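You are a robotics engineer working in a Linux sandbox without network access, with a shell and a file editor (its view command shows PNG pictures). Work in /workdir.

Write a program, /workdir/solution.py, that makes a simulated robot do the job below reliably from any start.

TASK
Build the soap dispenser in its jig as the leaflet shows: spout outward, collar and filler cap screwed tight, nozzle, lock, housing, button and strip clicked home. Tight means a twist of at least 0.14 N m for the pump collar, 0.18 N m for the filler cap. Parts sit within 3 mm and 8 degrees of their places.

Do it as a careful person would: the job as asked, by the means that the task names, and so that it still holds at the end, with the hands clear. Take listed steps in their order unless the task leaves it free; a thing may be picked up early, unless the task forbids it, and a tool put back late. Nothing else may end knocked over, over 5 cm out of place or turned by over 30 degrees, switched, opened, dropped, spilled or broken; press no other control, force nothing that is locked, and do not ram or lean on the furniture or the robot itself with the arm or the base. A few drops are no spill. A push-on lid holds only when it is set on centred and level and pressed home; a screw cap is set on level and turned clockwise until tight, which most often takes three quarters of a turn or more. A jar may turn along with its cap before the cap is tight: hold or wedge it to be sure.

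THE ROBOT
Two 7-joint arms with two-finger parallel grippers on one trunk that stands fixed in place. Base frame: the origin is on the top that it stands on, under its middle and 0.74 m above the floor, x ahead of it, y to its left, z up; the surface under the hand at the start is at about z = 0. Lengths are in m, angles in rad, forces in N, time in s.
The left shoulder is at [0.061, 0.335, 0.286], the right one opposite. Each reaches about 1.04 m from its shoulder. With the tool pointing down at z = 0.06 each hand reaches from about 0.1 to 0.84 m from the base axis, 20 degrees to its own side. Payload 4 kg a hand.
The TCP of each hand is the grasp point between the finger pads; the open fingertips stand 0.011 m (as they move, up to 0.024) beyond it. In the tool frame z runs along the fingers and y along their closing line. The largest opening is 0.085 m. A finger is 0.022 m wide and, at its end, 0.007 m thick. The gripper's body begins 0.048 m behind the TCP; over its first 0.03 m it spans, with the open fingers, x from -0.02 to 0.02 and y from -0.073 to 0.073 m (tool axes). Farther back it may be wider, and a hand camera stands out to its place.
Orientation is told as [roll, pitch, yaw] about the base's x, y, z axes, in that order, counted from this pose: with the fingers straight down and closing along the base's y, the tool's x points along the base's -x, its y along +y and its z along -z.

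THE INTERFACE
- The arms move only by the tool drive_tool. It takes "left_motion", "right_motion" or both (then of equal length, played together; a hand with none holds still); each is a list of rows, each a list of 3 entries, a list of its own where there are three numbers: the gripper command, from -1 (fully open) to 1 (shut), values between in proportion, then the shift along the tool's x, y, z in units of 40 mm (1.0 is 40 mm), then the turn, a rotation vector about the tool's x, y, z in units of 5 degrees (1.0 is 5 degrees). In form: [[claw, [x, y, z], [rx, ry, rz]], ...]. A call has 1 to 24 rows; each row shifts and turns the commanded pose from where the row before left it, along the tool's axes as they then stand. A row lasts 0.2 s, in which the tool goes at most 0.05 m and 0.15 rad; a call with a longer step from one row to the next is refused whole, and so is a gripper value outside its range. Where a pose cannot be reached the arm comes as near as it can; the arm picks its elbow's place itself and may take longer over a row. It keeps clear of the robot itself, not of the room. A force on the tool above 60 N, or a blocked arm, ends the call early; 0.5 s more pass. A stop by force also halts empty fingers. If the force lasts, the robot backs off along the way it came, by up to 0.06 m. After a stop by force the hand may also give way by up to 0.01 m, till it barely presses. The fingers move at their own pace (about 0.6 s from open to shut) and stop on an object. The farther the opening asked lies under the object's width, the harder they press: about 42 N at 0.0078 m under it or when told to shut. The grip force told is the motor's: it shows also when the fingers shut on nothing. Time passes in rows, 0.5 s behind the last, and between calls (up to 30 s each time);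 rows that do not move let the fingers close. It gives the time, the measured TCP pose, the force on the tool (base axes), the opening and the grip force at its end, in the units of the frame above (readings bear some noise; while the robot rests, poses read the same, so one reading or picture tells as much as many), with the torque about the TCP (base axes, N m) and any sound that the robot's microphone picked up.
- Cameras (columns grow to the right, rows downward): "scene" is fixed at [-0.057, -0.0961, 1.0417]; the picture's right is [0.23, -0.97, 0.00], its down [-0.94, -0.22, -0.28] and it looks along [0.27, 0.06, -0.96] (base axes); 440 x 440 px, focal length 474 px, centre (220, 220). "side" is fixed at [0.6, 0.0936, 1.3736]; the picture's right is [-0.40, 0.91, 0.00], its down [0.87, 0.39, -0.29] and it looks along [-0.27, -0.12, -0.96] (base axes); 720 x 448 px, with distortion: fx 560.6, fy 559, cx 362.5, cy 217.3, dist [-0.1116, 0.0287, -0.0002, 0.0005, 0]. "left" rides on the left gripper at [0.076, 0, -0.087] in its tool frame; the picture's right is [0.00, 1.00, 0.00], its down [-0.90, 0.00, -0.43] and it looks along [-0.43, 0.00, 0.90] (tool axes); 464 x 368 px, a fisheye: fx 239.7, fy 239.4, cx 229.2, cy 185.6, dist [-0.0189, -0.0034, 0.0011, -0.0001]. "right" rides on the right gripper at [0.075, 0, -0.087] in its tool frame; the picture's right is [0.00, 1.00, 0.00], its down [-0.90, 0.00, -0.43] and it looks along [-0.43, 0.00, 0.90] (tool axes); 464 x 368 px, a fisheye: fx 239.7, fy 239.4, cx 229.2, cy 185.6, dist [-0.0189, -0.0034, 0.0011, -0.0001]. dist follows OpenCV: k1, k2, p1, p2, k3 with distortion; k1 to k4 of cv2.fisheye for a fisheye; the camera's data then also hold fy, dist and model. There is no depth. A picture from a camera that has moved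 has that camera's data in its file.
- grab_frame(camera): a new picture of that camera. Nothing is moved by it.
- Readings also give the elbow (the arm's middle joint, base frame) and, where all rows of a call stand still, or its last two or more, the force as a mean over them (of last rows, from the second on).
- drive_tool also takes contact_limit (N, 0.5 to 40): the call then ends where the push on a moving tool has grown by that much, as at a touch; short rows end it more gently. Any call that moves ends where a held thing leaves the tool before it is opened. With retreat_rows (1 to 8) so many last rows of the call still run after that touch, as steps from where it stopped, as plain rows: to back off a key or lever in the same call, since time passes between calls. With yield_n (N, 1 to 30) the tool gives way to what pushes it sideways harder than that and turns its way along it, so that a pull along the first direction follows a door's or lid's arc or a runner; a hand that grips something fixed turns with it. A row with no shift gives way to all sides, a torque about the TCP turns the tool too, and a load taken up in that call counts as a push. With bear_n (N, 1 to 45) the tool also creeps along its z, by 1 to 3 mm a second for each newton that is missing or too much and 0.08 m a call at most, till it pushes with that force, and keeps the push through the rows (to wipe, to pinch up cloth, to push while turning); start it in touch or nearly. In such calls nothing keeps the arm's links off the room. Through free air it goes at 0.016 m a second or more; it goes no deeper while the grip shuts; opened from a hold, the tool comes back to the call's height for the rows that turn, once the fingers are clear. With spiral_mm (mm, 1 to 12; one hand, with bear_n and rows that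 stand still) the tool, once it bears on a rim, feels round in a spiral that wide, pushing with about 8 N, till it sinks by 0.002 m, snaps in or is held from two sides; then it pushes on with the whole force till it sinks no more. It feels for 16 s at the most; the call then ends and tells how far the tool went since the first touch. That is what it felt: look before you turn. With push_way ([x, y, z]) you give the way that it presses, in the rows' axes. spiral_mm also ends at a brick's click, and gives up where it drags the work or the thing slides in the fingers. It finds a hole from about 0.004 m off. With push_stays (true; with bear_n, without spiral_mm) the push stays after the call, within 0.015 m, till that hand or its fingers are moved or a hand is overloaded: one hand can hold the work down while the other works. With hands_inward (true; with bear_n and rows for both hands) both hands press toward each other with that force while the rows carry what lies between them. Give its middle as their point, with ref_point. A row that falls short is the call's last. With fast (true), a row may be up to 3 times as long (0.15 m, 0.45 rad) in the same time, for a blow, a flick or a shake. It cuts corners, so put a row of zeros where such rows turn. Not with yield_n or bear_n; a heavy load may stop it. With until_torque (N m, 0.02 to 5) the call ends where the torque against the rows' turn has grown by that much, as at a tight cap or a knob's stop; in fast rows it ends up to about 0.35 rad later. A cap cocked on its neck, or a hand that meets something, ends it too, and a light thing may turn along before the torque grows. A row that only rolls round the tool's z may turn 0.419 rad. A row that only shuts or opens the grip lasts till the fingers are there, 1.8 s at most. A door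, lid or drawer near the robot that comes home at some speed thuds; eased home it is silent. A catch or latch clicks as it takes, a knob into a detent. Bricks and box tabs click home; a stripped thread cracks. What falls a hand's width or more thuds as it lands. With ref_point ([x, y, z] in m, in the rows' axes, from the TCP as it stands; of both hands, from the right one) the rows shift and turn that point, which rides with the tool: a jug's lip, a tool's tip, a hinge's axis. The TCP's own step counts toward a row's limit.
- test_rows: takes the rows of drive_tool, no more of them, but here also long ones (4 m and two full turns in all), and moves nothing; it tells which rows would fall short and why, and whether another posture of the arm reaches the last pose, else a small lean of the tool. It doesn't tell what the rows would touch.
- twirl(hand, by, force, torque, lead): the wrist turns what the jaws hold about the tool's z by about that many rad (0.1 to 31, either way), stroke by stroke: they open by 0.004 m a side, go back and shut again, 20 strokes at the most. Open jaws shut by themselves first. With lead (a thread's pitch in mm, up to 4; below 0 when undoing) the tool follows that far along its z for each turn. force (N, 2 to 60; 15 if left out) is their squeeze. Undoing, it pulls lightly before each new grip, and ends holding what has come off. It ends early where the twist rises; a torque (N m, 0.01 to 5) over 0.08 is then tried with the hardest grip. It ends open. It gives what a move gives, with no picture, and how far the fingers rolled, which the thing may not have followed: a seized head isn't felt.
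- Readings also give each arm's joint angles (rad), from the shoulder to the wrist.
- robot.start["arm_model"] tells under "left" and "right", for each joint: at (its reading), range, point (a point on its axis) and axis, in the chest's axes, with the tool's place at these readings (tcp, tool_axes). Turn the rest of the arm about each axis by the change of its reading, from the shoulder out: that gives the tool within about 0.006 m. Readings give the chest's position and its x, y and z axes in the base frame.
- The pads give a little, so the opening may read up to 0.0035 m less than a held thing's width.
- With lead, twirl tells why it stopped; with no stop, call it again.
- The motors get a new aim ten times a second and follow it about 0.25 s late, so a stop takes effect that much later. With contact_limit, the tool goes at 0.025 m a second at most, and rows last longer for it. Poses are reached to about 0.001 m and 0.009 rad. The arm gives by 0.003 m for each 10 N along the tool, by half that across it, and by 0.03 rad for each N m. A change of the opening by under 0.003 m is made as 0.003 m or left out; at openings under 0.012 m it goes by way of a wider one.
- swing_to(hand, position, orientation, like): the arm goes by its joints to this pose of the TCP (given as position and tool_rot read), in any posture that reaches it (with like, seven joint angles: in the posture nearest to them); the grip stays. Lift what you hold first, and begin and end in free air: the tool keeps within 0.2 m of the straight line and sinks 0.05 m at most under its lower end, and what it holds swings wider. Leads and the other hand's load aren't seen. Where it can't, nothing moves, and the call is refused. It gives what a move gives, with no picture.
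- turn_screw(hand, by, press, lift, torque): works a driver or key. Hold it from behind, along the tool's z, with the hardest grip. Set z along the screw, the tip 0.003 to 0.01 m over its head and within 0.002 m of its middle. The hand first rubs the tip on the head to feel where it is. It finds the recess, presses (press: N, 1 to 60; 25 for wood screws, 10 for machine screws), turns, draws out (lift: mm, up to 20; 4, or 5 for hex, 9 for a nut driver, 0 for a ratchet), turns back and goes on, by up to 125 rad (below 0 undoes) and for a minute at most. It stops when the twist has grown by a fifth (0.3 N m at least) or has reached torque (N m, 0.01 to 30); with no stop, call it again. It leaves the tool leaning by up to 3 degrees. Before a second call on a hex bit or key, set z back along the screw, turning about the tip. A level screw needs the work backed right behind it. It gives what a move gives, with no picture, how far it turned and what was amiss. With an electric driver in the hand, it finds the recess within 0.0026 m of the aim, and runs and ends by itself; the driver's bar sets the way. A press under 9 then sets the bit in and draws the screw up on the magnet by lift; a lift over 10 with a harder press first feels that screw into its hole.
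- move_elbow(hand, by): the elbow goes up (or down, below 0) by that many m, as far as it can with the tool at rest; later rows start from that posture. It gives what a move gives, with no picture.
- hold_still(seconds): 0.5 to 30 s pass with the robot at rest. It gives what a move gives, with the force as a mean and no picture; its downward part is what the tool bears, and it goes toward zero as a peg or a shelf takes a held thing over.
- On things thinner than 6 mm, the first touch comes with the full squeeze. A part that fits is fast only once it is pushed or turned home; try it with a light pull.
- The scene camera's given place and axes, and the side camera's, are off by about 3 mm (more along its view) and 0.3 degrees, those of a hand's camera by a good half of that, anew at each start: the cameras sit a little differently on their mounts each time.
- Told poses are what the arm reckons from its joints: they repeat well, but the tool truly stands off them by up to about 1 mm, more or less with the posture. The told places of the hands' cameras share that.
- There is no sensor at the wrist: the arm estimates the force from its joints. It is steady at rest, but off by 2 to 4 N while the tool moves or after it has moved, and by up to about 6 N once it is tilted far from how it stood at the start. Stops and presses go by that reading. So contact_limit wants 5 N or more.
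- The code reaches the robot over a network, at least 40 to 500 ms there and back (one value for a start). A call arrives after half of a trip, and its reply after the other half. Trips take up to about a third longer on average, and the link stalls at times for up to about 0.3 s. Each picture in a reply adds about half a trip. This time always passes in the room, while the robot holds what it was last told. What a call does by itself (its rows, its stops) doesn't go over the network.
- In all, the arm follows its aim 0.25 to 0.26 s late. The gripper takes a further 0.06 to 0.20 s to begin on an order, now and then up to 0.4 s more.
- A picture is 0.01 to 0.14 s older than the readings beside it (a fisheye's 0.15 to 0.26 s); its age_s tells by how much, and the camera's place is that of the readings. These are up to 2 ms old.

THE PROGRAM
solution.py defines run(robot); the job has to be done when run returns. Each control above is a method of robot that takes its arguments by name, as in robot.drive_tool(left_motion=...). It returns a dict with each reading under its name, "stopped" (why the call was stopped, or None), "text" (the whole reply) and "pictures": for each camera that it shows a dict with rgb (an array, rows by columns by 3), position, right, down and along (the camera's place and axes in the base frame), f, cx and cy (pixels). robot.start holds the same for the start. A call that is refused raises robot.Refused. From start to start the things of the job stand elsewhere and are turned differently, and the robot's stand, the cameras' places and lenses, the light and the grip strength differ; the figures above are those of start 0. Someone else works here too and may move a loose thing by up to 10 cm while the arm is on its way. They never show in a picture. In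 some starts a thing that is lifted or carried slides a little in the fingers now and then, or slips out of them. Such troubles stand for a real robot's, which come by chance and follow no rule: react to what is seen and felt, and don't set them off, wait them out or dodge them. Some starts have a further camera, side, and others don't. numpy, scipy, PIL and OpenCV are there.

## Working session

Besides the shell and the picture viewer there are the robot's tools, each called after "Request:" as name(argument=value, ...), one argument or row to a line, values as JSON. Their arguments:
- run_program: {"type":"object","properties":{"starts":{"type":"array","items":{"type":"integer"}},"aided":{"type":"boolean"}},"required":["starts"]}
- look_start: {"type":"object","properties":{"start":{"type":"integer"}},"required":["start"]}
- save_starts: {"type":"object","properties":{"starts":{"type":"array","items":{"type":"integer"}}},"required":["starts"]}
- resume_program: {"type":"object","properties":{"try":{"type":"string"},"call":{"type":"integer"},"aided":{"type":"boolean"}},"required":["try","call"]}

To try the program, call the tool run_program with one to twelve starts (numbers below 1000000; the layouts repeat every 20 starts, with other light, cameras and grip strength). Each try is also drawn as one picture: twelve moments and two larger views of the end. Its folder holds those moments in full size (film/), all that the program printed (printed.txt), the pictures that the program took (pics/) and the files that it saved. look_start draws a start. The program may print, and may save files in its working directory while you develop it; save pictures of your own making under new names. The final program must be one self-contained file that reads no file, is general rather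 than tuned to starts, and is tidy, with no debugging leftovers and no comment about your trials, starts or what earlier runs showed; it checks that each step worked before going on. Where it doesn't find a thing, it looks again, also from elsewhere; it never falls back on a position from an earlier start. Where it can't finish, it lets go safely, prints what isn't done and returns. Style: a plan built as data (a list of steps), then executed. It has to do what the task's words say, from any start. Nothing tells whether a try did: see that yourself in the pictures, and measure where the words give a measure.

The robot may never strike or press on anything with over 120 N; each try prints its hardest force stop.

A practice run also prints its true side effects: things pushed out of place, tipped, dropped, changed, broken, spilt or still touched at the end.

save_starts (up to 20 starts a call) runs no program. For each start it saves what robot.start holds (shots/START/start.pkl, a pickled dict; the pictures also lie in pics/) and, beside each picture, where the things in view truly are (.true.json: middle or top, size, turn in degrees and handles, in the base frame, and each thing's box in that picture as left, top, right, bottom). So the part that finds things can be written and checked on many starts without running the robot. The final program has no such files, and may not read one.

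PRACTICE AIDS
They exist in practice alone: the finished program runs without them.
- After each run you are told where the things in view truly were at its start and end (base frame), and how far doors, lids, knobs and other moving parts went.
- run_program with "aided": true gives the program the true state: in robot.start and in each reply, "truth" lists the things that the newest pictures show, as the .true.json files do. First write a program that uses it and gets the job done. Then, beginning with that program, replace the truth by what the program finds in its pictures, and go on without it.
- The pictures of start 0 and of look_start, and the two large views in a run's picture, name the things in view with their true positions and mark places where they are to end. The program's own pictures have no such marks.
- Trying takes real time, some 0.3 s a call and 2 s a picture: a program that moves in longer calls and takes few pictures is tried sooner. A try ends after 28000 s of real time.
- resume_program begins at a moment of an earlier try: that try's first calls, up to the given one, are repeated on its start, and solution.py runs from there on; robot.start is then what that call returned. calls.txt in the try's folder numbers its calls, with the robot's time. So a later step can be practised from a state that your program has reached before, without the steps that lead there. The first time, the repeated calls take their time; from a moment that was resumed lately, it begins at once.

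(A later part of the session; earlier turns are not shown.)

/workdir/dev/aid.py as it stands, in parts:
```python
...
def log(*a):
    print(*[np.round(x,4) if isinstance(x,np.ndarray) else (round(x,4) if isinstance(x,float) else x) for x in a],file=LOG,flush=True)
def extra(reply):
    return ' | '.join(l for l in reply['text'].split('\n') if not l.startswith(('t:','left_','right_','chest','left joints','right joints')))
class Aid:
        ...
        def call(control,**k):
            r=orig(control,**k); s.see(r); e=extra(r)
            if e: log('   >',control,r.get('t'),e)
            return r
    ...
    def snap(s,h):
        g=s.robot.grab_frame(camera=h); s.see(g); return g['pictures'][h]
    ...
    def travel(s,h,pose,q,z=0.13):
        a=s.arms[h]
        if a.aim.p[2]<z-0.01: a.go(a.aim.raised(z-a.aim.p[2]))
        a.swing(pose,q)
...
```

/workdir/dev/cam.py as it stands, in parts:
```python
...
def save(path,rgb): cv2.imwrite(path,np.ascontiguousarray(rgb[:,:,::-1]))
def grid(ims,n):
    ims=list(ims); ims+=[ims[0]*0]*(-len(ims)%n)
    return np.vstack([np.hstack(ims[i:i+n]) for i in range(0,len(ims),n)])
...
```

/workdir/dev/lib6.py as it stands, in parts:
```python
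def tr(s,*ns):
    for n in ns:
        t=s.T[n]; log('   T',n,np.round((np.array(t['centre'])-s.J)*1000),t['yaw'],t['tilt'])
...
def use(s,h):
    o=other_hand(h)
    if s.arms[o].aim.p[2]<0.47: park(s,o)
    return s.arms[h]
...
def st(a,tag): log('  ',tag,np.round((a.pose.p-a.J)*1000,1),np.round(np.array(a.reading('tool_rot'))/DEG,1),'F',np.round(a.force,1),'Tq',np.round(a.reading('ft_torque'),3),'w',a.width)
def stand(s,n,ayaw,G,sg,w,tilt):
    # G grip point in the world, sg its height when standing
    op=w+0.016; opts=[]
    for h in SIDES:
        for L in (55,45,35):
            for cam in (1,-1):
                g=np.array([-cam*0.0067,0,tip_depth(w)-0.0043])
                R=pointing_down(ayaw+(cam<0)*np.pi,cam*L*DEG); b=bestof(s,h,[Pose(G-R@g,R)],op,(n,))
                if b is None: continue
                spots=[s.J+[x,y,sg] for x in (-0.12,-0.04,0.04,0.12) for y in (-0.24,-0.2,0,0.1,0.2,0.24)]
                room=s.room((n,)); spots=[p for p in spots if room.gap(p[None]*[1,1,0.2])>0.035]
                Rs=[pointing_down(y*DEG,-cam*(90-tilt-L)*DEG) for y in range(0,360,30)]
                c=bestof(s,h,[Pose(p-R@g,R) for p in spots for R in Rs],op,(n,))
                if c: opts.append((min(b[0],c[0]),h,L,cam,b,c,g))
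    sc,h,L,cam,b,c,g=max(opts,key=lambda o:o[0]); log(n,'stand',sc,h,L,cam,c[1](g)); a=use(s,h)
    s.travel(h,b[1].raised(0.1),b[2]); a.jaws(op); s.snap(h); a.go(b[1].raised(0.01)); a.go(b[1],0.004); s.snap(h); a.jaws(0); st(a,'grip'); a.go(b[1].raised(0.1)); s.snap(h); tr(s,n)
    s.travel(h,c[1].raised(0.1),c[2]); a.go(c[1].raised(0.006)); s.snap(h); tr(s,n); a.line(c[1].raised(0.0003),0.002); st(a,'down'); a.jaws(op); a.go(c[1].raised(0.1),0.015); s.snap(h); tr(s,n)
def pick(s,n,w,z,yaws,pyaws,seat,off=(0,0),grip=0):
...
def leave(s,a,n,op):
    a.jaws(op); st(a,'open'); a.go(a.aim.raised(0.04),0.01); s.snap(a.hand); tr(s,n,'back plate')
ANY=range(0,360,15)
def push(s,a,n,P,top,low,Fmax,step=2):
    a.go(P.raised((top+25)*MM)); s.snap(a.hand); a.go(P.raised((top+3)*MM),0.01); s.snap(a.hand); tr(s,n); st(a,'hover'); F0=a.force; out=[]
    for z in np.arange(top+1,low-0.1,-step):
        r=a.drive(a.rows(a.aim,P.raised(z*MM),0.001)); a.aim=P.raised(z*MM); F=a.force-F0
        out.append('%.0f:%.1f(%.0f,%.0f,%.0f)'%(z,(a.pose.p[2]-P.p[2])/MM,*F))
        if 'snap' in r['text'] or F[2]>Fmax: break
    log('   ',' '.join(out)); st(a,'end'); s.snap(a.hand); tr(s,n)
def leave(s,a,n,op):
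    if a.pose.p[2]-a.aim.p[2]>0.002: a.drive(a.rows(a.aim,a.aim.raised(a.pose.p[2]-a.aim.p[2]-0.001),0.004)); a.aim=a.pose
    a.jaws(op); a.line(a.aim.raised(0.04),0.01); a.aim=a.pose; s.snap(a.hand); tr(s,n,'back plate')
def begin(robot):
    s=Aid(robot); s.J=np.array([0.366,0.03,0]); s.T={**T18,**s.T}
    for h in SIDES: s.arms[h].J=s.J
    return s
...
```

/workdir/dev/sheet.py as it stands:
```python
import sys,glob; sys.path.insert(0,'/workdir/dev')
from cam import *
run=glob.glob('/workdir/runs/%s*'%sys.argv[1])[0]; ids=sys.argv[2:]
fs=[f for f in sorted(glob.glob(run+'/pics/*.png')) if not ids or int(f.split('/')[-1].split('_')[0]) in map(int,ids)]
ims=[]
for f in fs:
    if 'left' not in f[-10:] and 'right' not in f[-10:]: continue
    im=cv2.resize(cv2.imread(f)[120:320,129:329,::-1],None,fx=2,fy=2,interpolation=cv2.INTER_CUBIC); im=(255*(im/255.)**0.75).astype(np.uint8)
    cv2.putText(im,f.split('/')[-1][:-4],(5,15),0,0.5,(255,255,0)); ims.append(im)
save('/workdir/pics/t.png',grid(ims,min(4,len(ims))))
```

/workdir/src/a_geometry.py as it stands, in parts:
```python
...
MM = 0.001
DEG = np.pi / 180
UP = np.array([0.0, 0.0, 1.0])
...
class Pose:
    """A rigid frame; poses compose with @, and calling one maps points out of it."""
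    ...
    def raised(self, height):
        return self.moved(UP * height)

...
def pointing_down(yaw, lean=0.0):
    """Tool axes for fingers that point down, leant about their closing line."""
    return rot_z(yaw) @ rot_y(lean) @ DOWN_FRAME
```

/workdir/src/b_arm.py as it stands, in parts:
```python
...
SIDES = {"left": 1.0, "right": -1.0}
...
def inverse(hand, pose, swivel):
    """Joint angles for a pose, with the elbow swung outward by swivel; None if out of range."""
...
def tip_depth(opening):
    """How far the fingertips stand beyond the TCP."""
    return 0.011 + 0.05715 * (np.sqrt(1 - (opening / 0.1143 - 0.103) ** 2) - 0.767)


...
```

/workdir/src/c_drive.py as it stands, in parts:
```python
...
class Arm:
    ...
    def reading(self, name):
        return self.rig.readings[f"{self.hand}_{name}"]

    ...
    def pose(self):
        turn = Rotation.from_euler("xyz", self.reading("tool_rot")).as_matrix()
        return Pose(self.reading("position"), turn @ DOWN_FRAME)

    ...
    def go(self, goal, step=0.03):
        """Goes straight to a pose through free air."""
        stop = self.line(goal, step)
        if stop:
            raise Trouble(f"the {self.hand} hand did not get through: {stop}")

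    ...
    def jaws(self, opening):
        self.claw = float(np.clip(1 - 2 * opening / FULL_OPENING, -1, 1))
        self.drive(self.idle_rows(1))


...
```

View /workdir/pics/t.png

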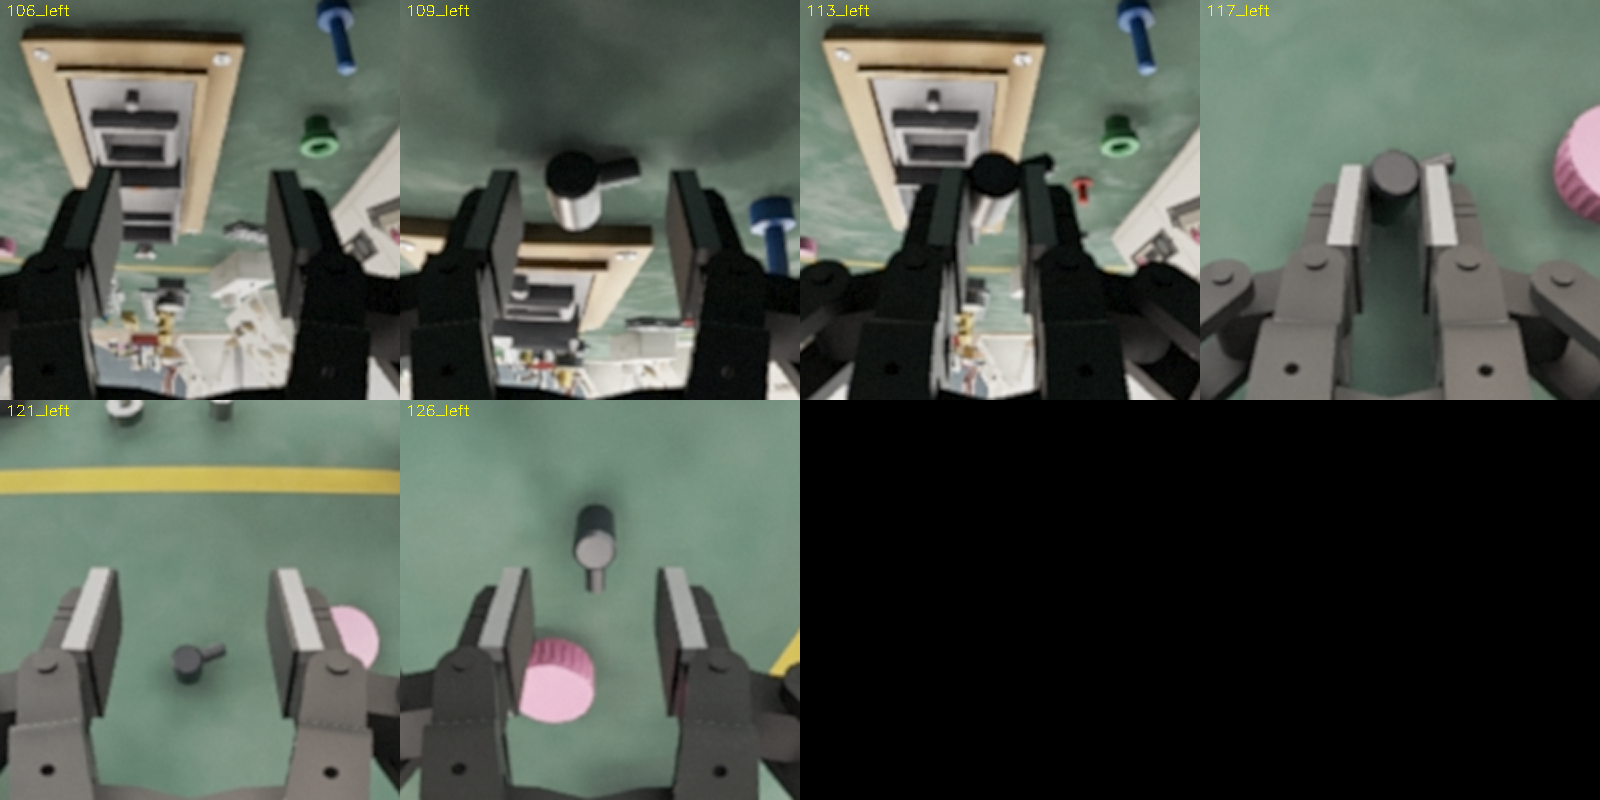

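```bash
cd /workdir
cat > dev/e7.py <<'E'
def run(robot):
    s=begin(robot); a=s.arms['left']; n='soap nozzle'; a.claw=1-2*0.042/0.085
    for L,hc,ds,dl,w in ((35,0.7,0,0,23),(35,0.7,-2,0,23),(35,0.7,2,0,23),(20,0.7,0,0,23),(20,1.7,0,0,23),(20,1.7,0,2,23),(20,1.7,0,-2,23),(20,1.7,0,0,0),(20,0.7,0,0,0),(35,0.7,0,0,0),(0,1.7,0,0,0)):
        s.snap('left'); t=s.T[n]; ay=(t['yaw']+270)*DEG; ax=np.array([np.cos(ay),np.sin(ay),0]); sp=np.cross(ax,UP)
        R=pointing_down(ay+np.pi,-L*DEG); inset=(0.0065 if L<30 else 0.0045) if L else 0.011
        g=np.array([0.011-inset,0,tip_depth(0.026)-0.004]); C=np.array([0.011,0,tip_depth(0.026)])
        G=np.array(t['centre'])+ax*(0.0065+ds*MM)+sp*dl*MM; p=G-R@g; p[2]=hc*MM-(R@C)[2]; P=Pose(p,R)
        a.go(P.raised(0.015)); a.go(P,0.005); F=a.force; a.jaws(w*MM); w1=a.width; F1=a.force; a.go(P.raised(0.006),0.005); s.snap('left'); u=s.T[n]
        log(L,hc,ds,dl,w,'->',w1,a.width,a.reading('gripper_force'),F[2],F1[2],t['centre'],t['yaw'],u['centre'],u['yaw'],u['tilt'])
        a.go(P,0.005); a.jaws(0.042); a.go(P.raised(0.015))
E
cat src/a_geometry.py src/b_arm.py src/c_drive.py dev/aid.py dev/t18.py dev/lib6.py dev/e7.py > solution.py
```

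```text
(no output)
```

Request:
resume_program(
  try="012_start18",
  call=84,
  aided=true,
)

```text
start 18: the program ran to its end; ended at 201 s after 99 calls; force stops 0; side effects: none; picture: runs/013_start18/film.png
truly, at the start (base frame, m): pump body middle [0.306, 0.286, 0.02], turned -110.0 degrees; check valve middle [0.481, -0.001, 0.011], turned 130.0 degrees; pump spring middle [0.354, 0.336, 0.011], turned -2.0 degrees; blue piston middle [0.462, 0.203, 0.02], turned 175.0 degrees; tank seal middle [0.153, -0.068, 0.005], turned -175.0 degrees; soap tank middle [0.487, -0.277, 0.028], turned -101.0 degrees; filler sieve middle [0.483, 0.098, 0.011], turned -90.0 degrees; pump collar middle [0.253, 0.215, 0.007], turned 91.0 degrees; soap nozzle middle [0.395, 0.231, 0.006], turned -176.0 degrees; lock barrel middle [0.258, -0.067, 0.009], turned -112.0 degrees; pump housing middle [0.494, 0.34, 0.024], turned -171.0 degrees; push button middle [0.19, -0.009, 0.008], turned 147.0 degrees; filler cap middle [0.174, -0.221, 0.009], turned -47.0 degrees; front strip middle [0.484, -0.133, 0.006], turned -34.0 degrees; back plate middle [0.366, 0.03, 0.024], turned -90.0 degrees; leaflet middle [0.642, 0.058, 0.133], turned -89.0 degrees
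truly, at the end (base frame, m): pump body middle [0.306, 0.286, 0.02], turned -110.0 degrees; check valve middle [0.481, -0.001, 0.011], turned 130.0 degrees; pump spring middle [0.354, 0.336, 0.011], turned -2.0 degrees; blue piston middle [0.462, 0.203, 0.02], turned 175.0 degrees; tank seal middle [0.367, 0.039, 0.019], turned 168.0 degrees; soap tank middle [0.487, -0.277, 0.028], turned -101.0 degrees; filler sieve middle [0.483, 0.098, 0.011], turned -90.0 degrees; pump collar middle [0.253, 0.215, 0.007], turned 91.0 degrees; soap nozzle middle [0.405, 0.225, 0.006], turned 179.0 degrees; lock barrel middle [0.367, -0.083, 0.03], turned -135.0 degrees; pump housing middle [0.494, 0.34, 0.024], turned -171.0 degrees; push button middle [0.19, -0.009, 0.008], turned 147.0 degrees; filler cap middle [0.174, -0.221, 0.009], turned -47.0 degrees; front strip middle [0.484, -0.133, 0.006], turned -34.0 degrees; back plate middle [0.367, 0.03, 0.024], turned -90.0 degrees; leaflet middle [0.642, 0.058, 0.133], turned -89.0 degrees
```

```bash
cd /workdir && cat runs/013*/log.txt | cut -c1-520; python3 dev/sheet.py 013 $(ls runs/013*/pics/*.png | sed 's/.*\///; s/_.*//' | awk 'NR%2==0')
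```

```text
35 0.7 0 0 23 -> 0.0264 0.0264 18.6 1.2 0.8 [0.395, 0.231, 0.006] -176.0 [0.395, 0.23, 0.014] -176.0 90
35 0.7 -2 0 23 -> 0.0264 0.0264 19.3 -0.1 0.0 [0.396, 0.23, 0.006] -176.0 [0.396, 0.23, 0.013] -176.0 90
35 0.7 2 0 23 -> 0.0264 0.0264 18.9 0.2 0.7 [0.396, 0.23, 0.006] -175.0 [0.396, 0.23, 0.013] -176.0 90
20 0.7 0 0 23 -> 0.0264 0.0264 19.5 1.1 1.2 [0.396, 0.23, 0.006] -176.0 [0.396, 0.229, 0.013] -175.0 89
20 1.7 0 0 23 -> 0.0264 0.0264 18.4 1.1 1.3 [0.397, 0.23, 0.006] -175.0 [0.397, 0.23, 0.012] -175.0 90
20 1.7 0 2 23 -> 0.0264 0.0264 18.6 1.9 2.0 [0.397, 0.23, 0.006] -175.0 [0.399, 0.229, 0.016] -176.0 90
20 1.7 0 -2 23 -> 0.0264 0.0264 18.5 0.7 0.5 [0.402, 0.23, 0.006] -174.0 [0.4, 0.23, 0.013] -174.0 90
20 1.7 0 0 0 -> 0.0264 0.0264 32.7 2.1 2.7 [0.4, 0.23, 0.006] -174.0 [0.4, 0.229, 0.013] -175.0 90
20 0.7 0 0 0 -> 0.0264 0.0264 32.2 2.1 2.5 [0.4, 0.23, 0.006] -175.0 [0.4, 0.23, 0.012] -175.0 90
35 0.7 0 0 0 -> 0.0151 0.0151 32.4 1.8 12.8 [0.4, 0.23, 0.006] -174.0 [0.405, 0.227, 0.009] 178.0 91
0 1.7 0 0 0 -> 0.0264 0.0264 32.6 2.7 2.6 [0.404, 0.225, 0.006] 178.0 [0.404, 0.225, 0.013] 178.0 90
```

View /workdir/pics/t.png

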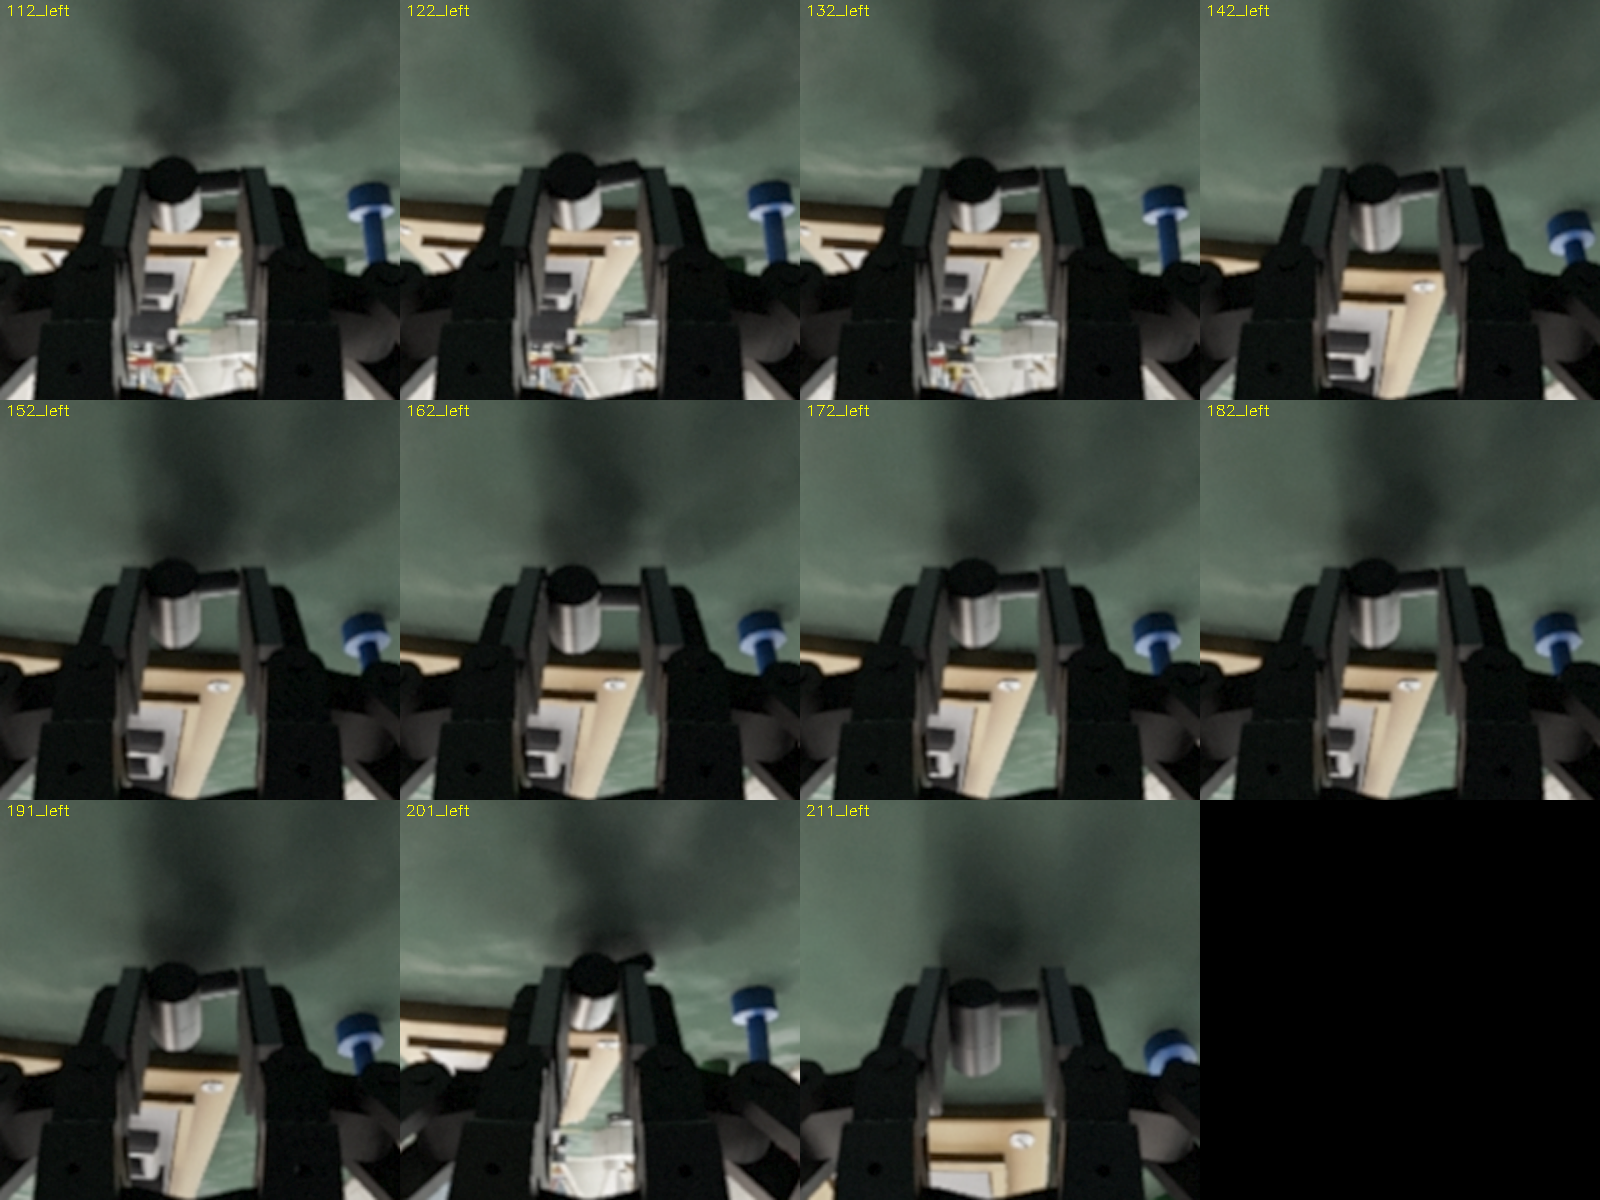

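```bash
cd /workdir
sed -i "s/s.snap(h); a.jaws(0); st(a,'grip')/s.snap(h); a.jaws(w-0.003); st(a,'grip')/" dev/lib6.py
cat > dev/e7.py <<'E'
def lying(s,n):
    t=s.T[n]; ay=(t['yaw']+270)*DEG; return ay,np.array(t['centre'])*[1,1,0]+0.0065*np.array([np.cos(ay),np.sin(ay),0])+UP*0.0072
def run(robot):
    s=begin(robot); s.T['lock barrel']=dict(s.T['lock barrel'],centre=[0.366,-0.083,0.03],tilt=0)
    stand(s,'soap nozzle',*lying(s,'soap nozzle'),0.0195,0.026,0)
    n='soap nozzle'; y=s.T[n]['yaw']+180; off=-0.0055*np.array([np.cos(y*DEG),np.sin(y*DEG)]); log('spout yaw',y)
    a,P=pick(s,n,0.015,0.012,(y,y+180),lambda k:(k-y+90,),(0,112.8,14),off); push(s,a,n,P,9,-16,32); leave(s,a,n,0.03)
    n='pump body'; y=s.T[n]['yaw']; a,P=pick(s,n,0.034,0.016,y+np.arange(0,360,90),across,(0,70.3,14)); push(s,a,n,P,13,-6,10); leave(s,a,n,0.046)
    n='check valve'; a,P=pick(s,n,0.008,0.015,ANY,lambda y:ANY,(0,70.3,54)); push(s,a,n,P,0,-13,6); leave(s,a,n,0.02)
    n='pump spring'; a,P=pick(s,n,0.016,0.015,ANY,lambda y:ANY,(0,70.3,54),grip=0.014); push(s,a,n,P,0,-13,6); leave(s,a,n,0.026)
    n='blue piston'; a,P=pick(s,n,0.008,0.026,ANY,lambda y:ANY,(0,70.3,54)); push(s,a,n,P,0,-19,6); leave(s,a,n,0.02)
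    n='pump collar'; a,P=pick(s,n,0.033,0.003,ANY,lambda y:ANY,(0,70.3,54)); push(s,a,n,P,28,-14,7)
    s.rig.call('twirl',hand=a.hand,by=12,force=20,torque=0.2,lead=2.5); a.aim=a.pose; st(a,'twirl %.1f'%((a.pose.p[2]-P.p[2])/MM)); leave(s,a,n,0.046); tr(s,'blue piston','pump body')
E
cat src/a_geometry.py src/b_arm.py src/c_drive.py dev/aid.py dev/t18.py dev/lib6.py dev/e7.py > solution.py
```

```text
(no output)
```

Request:
resume_program(
  try="011_start18",
  call=81,
  aided=true,
)

```text
start 18: the program ran to its end; ended at 394 s after 184 calls; force stops 0; side effects: none; picture: runs/014_start18/film.png
truly, at the start (base frame, m): pump body middle [0.306, 0.286, 0.02], turned -110.0 degrees; check valve middle [0.481, -0.001, 0.011], turned 130.0 degrees; pump spring middle [0.354, 0.336, 0.011], turned -2.0 degrees; blue piston middle [0.462, 0.203, 0.02], turned 175.0 degrees; tank seal middle [0.153, -0.068, 0.005], turned -175.0 degrees; soap tank middle [0.487, -0.277, 0.028], turned -101.0 degrees; filler sieve middle [0.483, 0.098, 0.011], turned -90.0 degrees; pump collar middle [0.253, 0.215, 0.007], turned 91.0 degrees; soap nozzle middle [0.395, 0.231, 0.006], turned -176.0 degrees; lock barrel middle [0.258, -0.067, 0.009], turned -112.0 degrees; pump housing middle [0.494, 0.34, 0.024], turned -171.0 degrees; push button middle [0.19, -0.009, 0.008], turned 147.0 degrees; filler cap middle [0.174, -0.221, 0.009], turned -47.0 degrees; front strip middle [0.484, -0.133, 0.006], turned -34.0 degrees; back plate middle [0.366, 0.03, 0.024], turned -90.0 degrees; leaflet middle [0.642, 0.058, 0.133], turned -89.0 degrees
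truly, at the end (base frame, m): pump body middle [0.366, 0.1, 0.034], turned 178.0 degrees; pump spring middle [0.367, 0.1, 0.033], turned -35.0 degrees; blue piston middle [0.366, 0.1, 0.063], turned 156.0 degrees; tank seal middle [0.367, 0.04, 0.019], turned 168.0 degrees; soap tank middle [0.487, -0.277, 0.028], turned -101.0 degrees; filler sieve middle [0.483, 0.098, 0.011], turned -90.0 degrees; pump collar middle [0.366, 0.1, 0.053], turned 95.0 degrees; soap nozzle middle [0.367, 0.15, 0.027], turned -91.0 degrees; lock barrel middle [0.366, -0.083, 0.03], turned -135.0 degrees; pump housing middle [0.494, 0.34, 0.024], turned -171.0 degrees; push button middle [0.19, -0.009, 0.008], turned 147.0 degrees; filler cap middle [0.174, -0.221, 0.009], turned -47.0 degrees; front strip middle [0.484, -0.133, 0.006], turned -34.0 degrees; back plate middle [0.366, 0.03, 0.024], turned -90.0 degrees; leaflet middle [0.642, 0.058, 0.133], turned -89.0 degrees
```

```bash
cd /workdir && cat runs/014*/log.txt | cut -c1-520
```

```text
soap nozzle stand 0.0189 left 35 -1 [ 0.246  -0.21    0.0195]
   grip [ 28.2 213.7  27. ] [ -0.1 -35.2 -86. ] F [-1.  -3.3  1.2] Tq [ 0.49 -0.22  0.17] w 0.0264
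   T soap nozzle [ 29. 201. 107.] -176.0 90
   T soap nozzle [-119. -241.   17.] 11.0 0
   down [-119.8 -220.4   25.9] [-0.1 55.  89.9] F [-1.  -2.7  1.9] Tq [ 0.08 -0.23  0.25] w 0.0264
   T soap nozzle [-119. -241.   13.] 11.0 0
spout yaw 191.0
== soap nozzle left 0.0186 -169.0 90.0
   grip [-113.7 -239.7   36.2] [   0.     0.  -168.8] F [-0.3 -0.4  1.5] Tq [-0.02 -0.09 -0.1 ] w 0.0148
   T soap nozzle [  0. 120.  39.] -90.0 0
   hover [ -0.1 113.2  62.3] [-0.1 -0.2 90.1] F [-0.8 -3.   2.1] Tq [ 0.43 -0.36 -0.11] w 0.0148
   > drive_tool 170.0 heard: snap
    10:9.7(-0,0,0) 8:8.6(-0,1,1) 6:7.0(-1,1,4) 4:5.8(-1,1,5) 2:5.1(-2,2,7) 0:4.0(-2,2,11) -2:0.7(-2,1,7)
   end [  0.2 112.6  51. ] [-0.1 -0.2 90.1] F [-2.9 -2.   9.4] Tq [ 0.4  -0.37  0.02] w 0.0148
   T soap nozzle [  1. 119.  27.] -91.0 3
   T soap nozzle [  1. 119.  27.] -91.0 3
   T back plate [ 1.  0. 24.] -90.0 0
== pump body left 0.0198 160.0 90.0
   grip [-60.  255.8  39.3] [  0.    0.  159.8] F [-1.2 -2.2  1.3] Tq [ 0.19 -0.31 -0.01] w 0.0339
   T pump body [ 0. 72. 50.] 180.0 0
   hover [-0.4 70.6 69.3] [ 0.1 -0.1 90.1] F [ 0.7 -1.   1.7] Tq [ 0.17 -0.01  0.09] w 0.0339
    14:14.4(-0,-0,0) 12:11.5(-0,-0,-0) 10:9.3(-0,-0,-0) 8:8.5(-0,-0,0) 6:5.8(-0,0,0) 4:3.3(-1,-0,-0) 2:2.6(-2,1,3) 0:2.4(-3,1,8) -2:2.4(-3,2,12)
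   end [ 0.5 69.9 55.6] [ 0.1 -0.3 90.1] F [-2.7  0.9 14.2] Tq [ 0.27 -0.12  0.07] w 0.0339
   T pump body [ 1. 71. 34.] -180.0 0
   T pump body [ 1. 71. 34.] -180.0 0
   T back plate [ 1.  1. 24.] -90.0 0
== check valve right 0.0199 -135.0 -120.0
   grip [114.8 -31.1  39.2] [   0.1    0.  -134.8] F [0.3 0.  0.5] Tq [-0.05  0.19  0.21] w 0.0081
   T check valve [ 1. 71. 68.] 145.0 2
   hover [ 0.2 70.1 96.3] [   0.     0.1 -119.8] F [-0.1  0.4 -0.1] Tq [-0.06  0.17  0.26] w 0.0081
    1:1.3(0,0,-0) -1:-0.8(-0,1,-0) -3:-3.0(0,1,-1) -5:-5.1(0,0,-0) -7:-7.1(0,0,-1) -9:-9.5(0,0,-1) -11:-11.8(-0,0,-1) -13:-13.5(-0,0,-0)
   end [ 0.5 70.1 79.8] [   0.     0.  -119.8] F [-0.2  0.4 -0.4] Tq [-0.02  0.12  0.19] w 0.0081
   T check valve [ 1. 71. 51.] 144.0 1
   T check valve [ 1. 71. 29.] 139.0 0
   T back plate [ 1.  1. 24.] -90.0 0
== pump spring left 0.02 180.0 150.0
   grip [-11.5 305.9  40.1] [   0.    0. -180.] F [-0.6 -2.9  3.5] Tq [ 0.28 -0.48  0.05] w 0.0159
   T pump spring [ 0. 71. 67.] -32.0 0
   hover [ 0.2 70.1 96.1] [ -0.2   0.  150. ] F [-2.3 -2.1  1.7] Tq [ 0.47 -0.55  0.  ] w 0.0159
    1:1.2(0,0,0) -1:-1.0(0,0,0) -3:-3.4(1,0,-0) -5:-5.7(1,1,-0) -7:-7.1(2,1,-0) -9:-9.4(2,0,-0) -11:-11.7(2,1,-0) -13:-13.9(2,1,-0)
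   end [-0.1 70.2 79.4] [ -0.2   0.  150. ] F [-0.3 -1.3  1.2] Tq [ 0.3  -0.25  0.  ] w 0.0159
   T pump spring [ 0. 71. 50.] -32.0 0
   T pump spring [ 2. 71. 33.] -32.0 0
   T back plate [ 1.  1. 24.] -90.0 0
== blue piston left 0.02 165.0 150.0
   grip [ 95.8 173.   50.4] [  0.   -0.1 165.2] F [ 0.4 -2.3  1.8] Tq [ 0.33 -0.01 -0.13] w 0.0081
   T blue piston [ 1. 71. 76.] 160.0 1
   hover [  0.2  70.5 107.1] [  0.1   0.  149.9] F [-1.4 -1.5  1.7] Tq [ 0.1  -0.39 -0.12] w 0.0081
    1:0.8(1,-0,1) -1:-1.5(1,-0,1) -3:-2.6(0,0,1) -5:-4.8(0,0,1) -7:-6.9(1,0,1) -9:-9.1(0,0,1) -11:-10.7(0,0,2) -13:-11.0(-0,1,5) -15:-11.1(0,1,10)
   end [ 0.4 69.9 93.2] [  0.1   0.2 149.9] F [-1.4 -0.3 11.8] Tq [ 0.13 -0.35 -0.11] w 0.0081
   T blue piston [ 1. 70. 62.] 160.0 0
   T blue piston [ 1. 70. 63.] 160.0 0
   T back plate [ 1.  1. 24.] -90.0 0
== pump collar right 0.0199 -105.0 -120.0
   grip [-112.8  184.5   26.3] [   0.1   -0.1 -104.9] F [0.3 0.2 0.1] Tq [-0.18  0.1   0.07] w 0.0339
   T pump collar [ 0. 70. 92.] 63.0 0
   hover [  0.2  70.4 111.3] [   0.    -0.1 -120. ] F [ 0.4 -0.7  0. ] Tq [0.07 0.05 0.03] w 0.0328
    29:28.9(-0,0,-0) 27:26.7(1,0,-0) 25:24.7(0,0,-0) 23:22.4(0,1,-0) 21:20.4(0,2,-1) 19:18.2(-0,2,-1) 17:16.2(-0,1,-0) 15:14.3(-0,1,0) 13:12.0(-1,1,0) 11:9.8(-1,1,1) 9:7.5(-1,1,0) 7:6.6(-0,1,-0) 5:4.2(-1,0,-0) 3:2.2(-1,0,-0) 1:-0.0(-1,1,-0) -1:-2.2(0,2,-0) -3:-4.4(-0,1,-0) -5:-5.1(-0,0,2) -7:-5.2(-1,-0,6) -9:-5.3(-0,0,9)
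   end [ 0.7 71.1 75. ] [   0.1    0.2 -120.1] F [ 0.3 -0.4  8.7] Tq [-0.14  0.18  0.1 ] w 0.0328
   T pump collar [ 1. 71. 56.] 63.0 0
   > twirl 391.5 fingers rolled: 12.008 | strokes: 5
   twirl -7.4 [-0.1 70.8 72.9] [ 0.  -0.5 92.4] F [-0.3 -0.7  0. ] Tq [ 0.14  0.   -0.17] w 0.0487
   T pump collar [ 0. 70. 53.] 95.0 0
   T back plate [ 0.  0. 24.] -90.0 0
   T blue piston [ 0. 70. 63.] 156.0 0
   T pump body [ 0. 70. 34.] 178.0 0
```

```bash
cd /workdir
tail -5 runs/014*/calls.txt; cat > dev/e7.py <<'E'
def run(robot):
    s=begin(robot); a=s.arms['right']; n='pump collar'; P=Pose([0,0,0.054+0.003+tip_depth(0.033)]); a.claw=1-2*0.045/0.085
    for m in ('lock barrel','soap nozzle','pump body','check valve','pump spring','blue piston','tank seal'): s.T[m]=dict(s.T[m],centre=[0.366,0.03,0.02],tilt=0)
    for k in range(4):
        r=s.rig.call('twirl',hand=a.hand,by=7,force=20,torque=0.2,lead=1.5); a.aim=a.pose; st(a,'twirl %.1f'%((a.pose.p[2]-P.p[2])/MM)); s.snap('right'); tr(s,n,'pump body'); log({k:v for k,v in r.items() if not k.startswith(('left','right','text','truth','chest'))})
        if r['stopped'] or 'tw' in extra(r): break
    leave(s,a,n,0.046); a.go(a.aim.raised(0.03))
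    n='pump housing'; y=s.T[n]['yaw']; a,P=pick(s,n,0.058,0.033,y+np.arange(0,360,90),across,(0,70.3,14)); push(s,a,n,P,25,-16,32); leave(s,a,n,0.075)
    n='push button'; a,P=pick(s,n,0.044,0.003,ANY,across,(0,70.3,72)); push(s,a,n,P,12,-20,32); leave(s,a,n,0.06); tr(s,'blue piston')
    n='soap tank'; y=s.T[n]['yaw']; a,P=pick(s,n,0.05,0.024,(y,y+180),lambda k:(k-y-90,),(0,-32.35,24)); push(s,a,n,P,14,-6,10); leave(s,a,n,0.066)
    for h in SIDES:
        a=use(s,h)
        for y,yaw in ((-73,0),(-73,90),(-10,-90),(-10,90),(-40,180),(-40,0)):
            Q=Pose(s.J+[0,y*MM,0.115],pointing_down(yaw*DEG+0.1*SIDES[h])); q=inverse(h,Q,0)
            if q is not None: s.travel(h,Q,q,0.12); s.snap(h)
E
cat src/a_geometry.py src/b_arm.py src/c_drive.py dev/aid.py dev/t18.py dev/lib6.py dev/e7.py > solution.py; sed -i 's/    s=begin(robot); a=s.arms\[.right.\]/&/' solution.py; python3 /tmp/mock.py; grep -E "==|stand" /tmp/mk/log.txt
```

```text
261 342.3 s grab_frame
262 391.5 s twirl
263 392.7 s drive_tool
264 394.1 s drive_tool
265 394.1 s grab_frame
== pump housing left 0.0199 -171.0 90.0
== push button right 0.0199 -105.0 -90.0
== soap tank right 0.0187 -101.0 -90.0
```

Request:
resume_program(
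  try="014_start18",
  call=262,
  aided=true,
)

```text
start 18: the program ran to its end; ended at 663 s after 126 calls; force stops 0; side effects: none; picture: runs/015_start18/film.png
truly, at the start (base frame, m): pump body middle [0.306, 0.286, 0.02], turned -110.0 degrees; check valve middle [0.481, -0.001, 0.011], turned 130.0 degrees; pump spring middle [0.354, 0.336, 0.011], turned -2.0 degrees; blue piston middle [0.462, 0.203, 0.02], turned 175.0 degrees; tank seal middle [0.153, -0.068, 0.005], turned -175.0 degrees; soap tank middle [0.487, -0.277, 0.028], turned -101.0 degrees; filler sieve middle [0.483, 0.098, 0.011], turned -90.0 degrees; pump collar middle [0.253, 0.215, 0.007], turned 91.0 degrees; soap nozzle middle [0.395, 0.231, 0.006], turned -176.0 degrees; lock barrel middle [0.258, -0.067, 0.009], turned -112.0 degrees; pump housing middle [0.494, 0.34, 0.024], turned -171.0 degrees; push button middle [0.19, -0.009, 0.008], turned 147.0 degrees; filler cap middle [0.174, -0.221, 0.009], turned -47.0 degrees; front strip middle [0.484, -0.133, 0.006], turned -34.0 degrees; back plate middle [0.366, 0.03, 0.024], turned -90.0 degrees; leaflet middle [0.642, 0.058, 0.133], turned -89.0 degrees
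truly, at the end (base frame, m): pump body middle [0.366, 0.1, 0.034], turned -179.0 degrees; pump spring middle [0.367, 0.1, 0.033], turned -25.0 degrees; blue piston middle [0.367, 0.101, 0.063], turned 167.0 degrees; soap tank middle [0.366, -0.003, 0.052], turned -90.0 degrees; filler sieve middle [0.483, 0.098, 0.011], turned -90.0 degrees; soap nozzle middle [0.367, 0.149, 0.027], turned -91.0 degrees; lock barrel middle [0.366, -0.083, 0.03], turned -135.0 degrees; pump housing middle [0.366, 0.1, 0.038], turned 90.0 degrees; push button middle [0.367, 0.101, 0.08], turned 163.0 degrees; filler cap middle [0.174, -0.221, 0.009], turned -47.0 degrees; front strip middle [0.484, -0.133, 0.006], turned -34.0 degrees; back plate middle [0.366, 0.03, 0.024], turned -90.0 degrees; leaflet middle [0.642, 0.058, 0.133], turned -89.0 degrees; hose tail middle [0.296, -0.385, 0.02], turned -90.0 degrees; pressure gauge middle [0.396, -0.41, 0.026], turned -90.0 degrees; mesh strainer middle [0.231, -0.385, 0.01], turned -90.0 degrees
```

```bash
cd /workdir && cat runs/015*/log.txt | cut -c1-620
```

```text
   > twirl 432.8 fingers rolled: 6.493 | strokes: 4 | stopped: the twist at the wrist rose to the torque asked for
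   twirl -8.0 [-0.3 70.8 72.3] [ -0.7  -0.2 113.8] F [ 1.2 -0.9  0.3] Tq [ 0.06  0.26 -0.07] w 0.0508
   T pump collar [ 0. 70. 50.] 77.0 0
   T pump body [ 0. 70. 34.] -179.0 0
{'stopped': 'the twist at the wrist rose to the torque asked for', 't': 432.8, 'fingers rolled': 6.493, 'strokes': 4, 'pictures': {}}
   T pump collar [ 0. 70. 50.] 77.0 0
   T back plate [ 0.  0. 24.] -90.0 0
== pump housing left 0.0199 -171.0 90.0
   grip [128.3 309.7  52.7] [  -0.1    0.  -171.1] F [-1.4 -2.6  3.1] Tq [ 0.27 -0.32 -0.21] w 0.058
   T pump housing [ 0. 70. 65.] 90.0 0
   hover [-0.4 70.  94. ] [ 0.1  0.  90.1] F [-0.8 -0.9  0.9] Tq [ 0.16 -0.35 -0.13] w 0.058
   > drive_tool 487.0 heard: snap
    26:26.2(-0,-1,0) 24:23.6(-0,-1,0) 22:22.3(0,0,1) 20:19.5(0,-0,1) 18:17.2(-0,-0,1) 16:15.9(-0,-1,1) 14:13.1(-0,-1,0) 12:10.8(0,-2,0) 10:9.6(-0,-2,0) 8:6.8(0,-2,0) 6:4.5(-0,-2,-0) 4:3.6(0,-2,-0) 2:1.7(0,-2,1) 0:1.6(-1,-1,7) -2:1.5(-2,-0,12) -4:1.4(-1,0,16) -6:1.4(-3,1,19) -8:0.2(-4,2,23)
   end [ 0.1 70.1 66.6] [ 0.1  0.  90.1] F [-4.5  0.7 23.6] Tq [ 0.46  0.02 -0.12] w 0.058
   T pump housing [ 0. 70. 38.] 90.0 0
   T pump housing [ 0. 70. 38.] 90.0 0
   T back plate [ 0.  0. 24.] -90.0 0
== push button right 0.0199 -105.0 -90.0
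   grip [-176.4  -38.9   24.9] [   0.1    0.1 -105. ] F [-0.4  0.3  0.9] Tq [-0.13 -0.08  0.1 ] w 0.0435
   T push button [ 0. 70. 94.] 163.0 0
   hover [  0.   70.2 111.4] [  0.1  -0.2 -90. ] F [0.3 0.1 0.1] Tq [0.06 0.02 0.07] w 0.0435
   > drive_tool 523.6 heard: snap
    13:12.7(-0,-0,0) 11:11.4(-0,-0,1) 9:8.4(0,-1,1) 7:7.3(0,-0,1) 5:4.5(0,-1,0) 3:3.4(0,-0,0) 1:1.4(1,0,1) -1:1.0(-0,0,4) -3:-0.3(-1,0,6)
   end [ 0.4 71.1 96.7] [  0.3  -0.1 -89.9] F [-0.6  0.2  5.8] Tq [-0.12  0.06  0.03] w 0.0435
   T push button [ 1. 71. 79.] 163.0 0
   T push button [ 1. 71. 80.] 163.0 0
   T back plate [ 0.  0. 24.] -90.0 0
   T blue piston [ 1. 71. 63.] 167.0 0
== soap tank right 0.0187 -101.0 -90.0
   grip [ 120.8 -307.2   44.8] [  -0.1   -0.1 -100.9] F [0.1 0.4 0.6] Tq [-0.16  0.05  0.03] w 0.0499
   T soap tank [  0. -33.  69.] -90.0 0
   hover [ -0.3 -32.1  86.1] [ -0.3   0.1 -90. ] F [-0.2 -0.4 -0.6] Tq [-0.03  0.13  0.16] w 0.0499
    15:14.5(0,1,0) 13:13.1(1,1,0) 11:10.1(0,1,-0) 9:8.9(0,1,-1) 7:5.9(0,1,-1) 5:4.8(-0,1,0) 3:2.0(-1,1,-1) 1:0.6(-0,0,-1) -1:-0.2(-1,0,4) -3:-0.2(-1,1,6) -5:-0.2(-3,-0,12)
   end [  0.6 -31.8  68.8] [ -0.1  -0.1 -90. ] F [-3.1 -0.5 11. ] Tq [-0.35  0.04  0.1 ] w 0.0499
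   T soap tank [  1. -32.  52.] -90.0 0
   T soap tank [  0. -33.  52.] -90.0 0
   T back plate [ 0.  0. 24.] -90.0 0
```

```bash
cd /workdir
ls runs/015*/pics/*.png | tail -14 | tr '\n' ' '; tail -3 runs/015*/calls.txt; python3 - <<'E'
import sys,glob; sys.path.insert(0,'dev')
from cam import *
fs=sorted(glob.glob('runs/015*/pics/*.png'))[-12:]
save('pics/t.png',grid([cv2.imread(f)[:,:,::-1] for f in fs],4))
E
```

```text
runs/015_start18/pics/403_right.png runs/015_start18/pics/407_right.png runs/015_start18/pics/412_left.png runs/015_start18/pics/414_left.png runs/015_start18/pics/416_left.png runs/015_start18/pics/418_left.png runs/015_start18/pics/421_left.png runs/015_start18/pics/423_left.png runs/015_start18/pics/427_right.png runs/015_start18/pics/430_right.png runs/015_start18/pics/432_right.png runs/015_start18/pics/434_right.png runs/015_start18/pics/436_right.png runs/015_start18/pics/439_right.png 386 652.6 s grab_frame
387 662.4 s swing_to
388 662.5 s grab_frame
```

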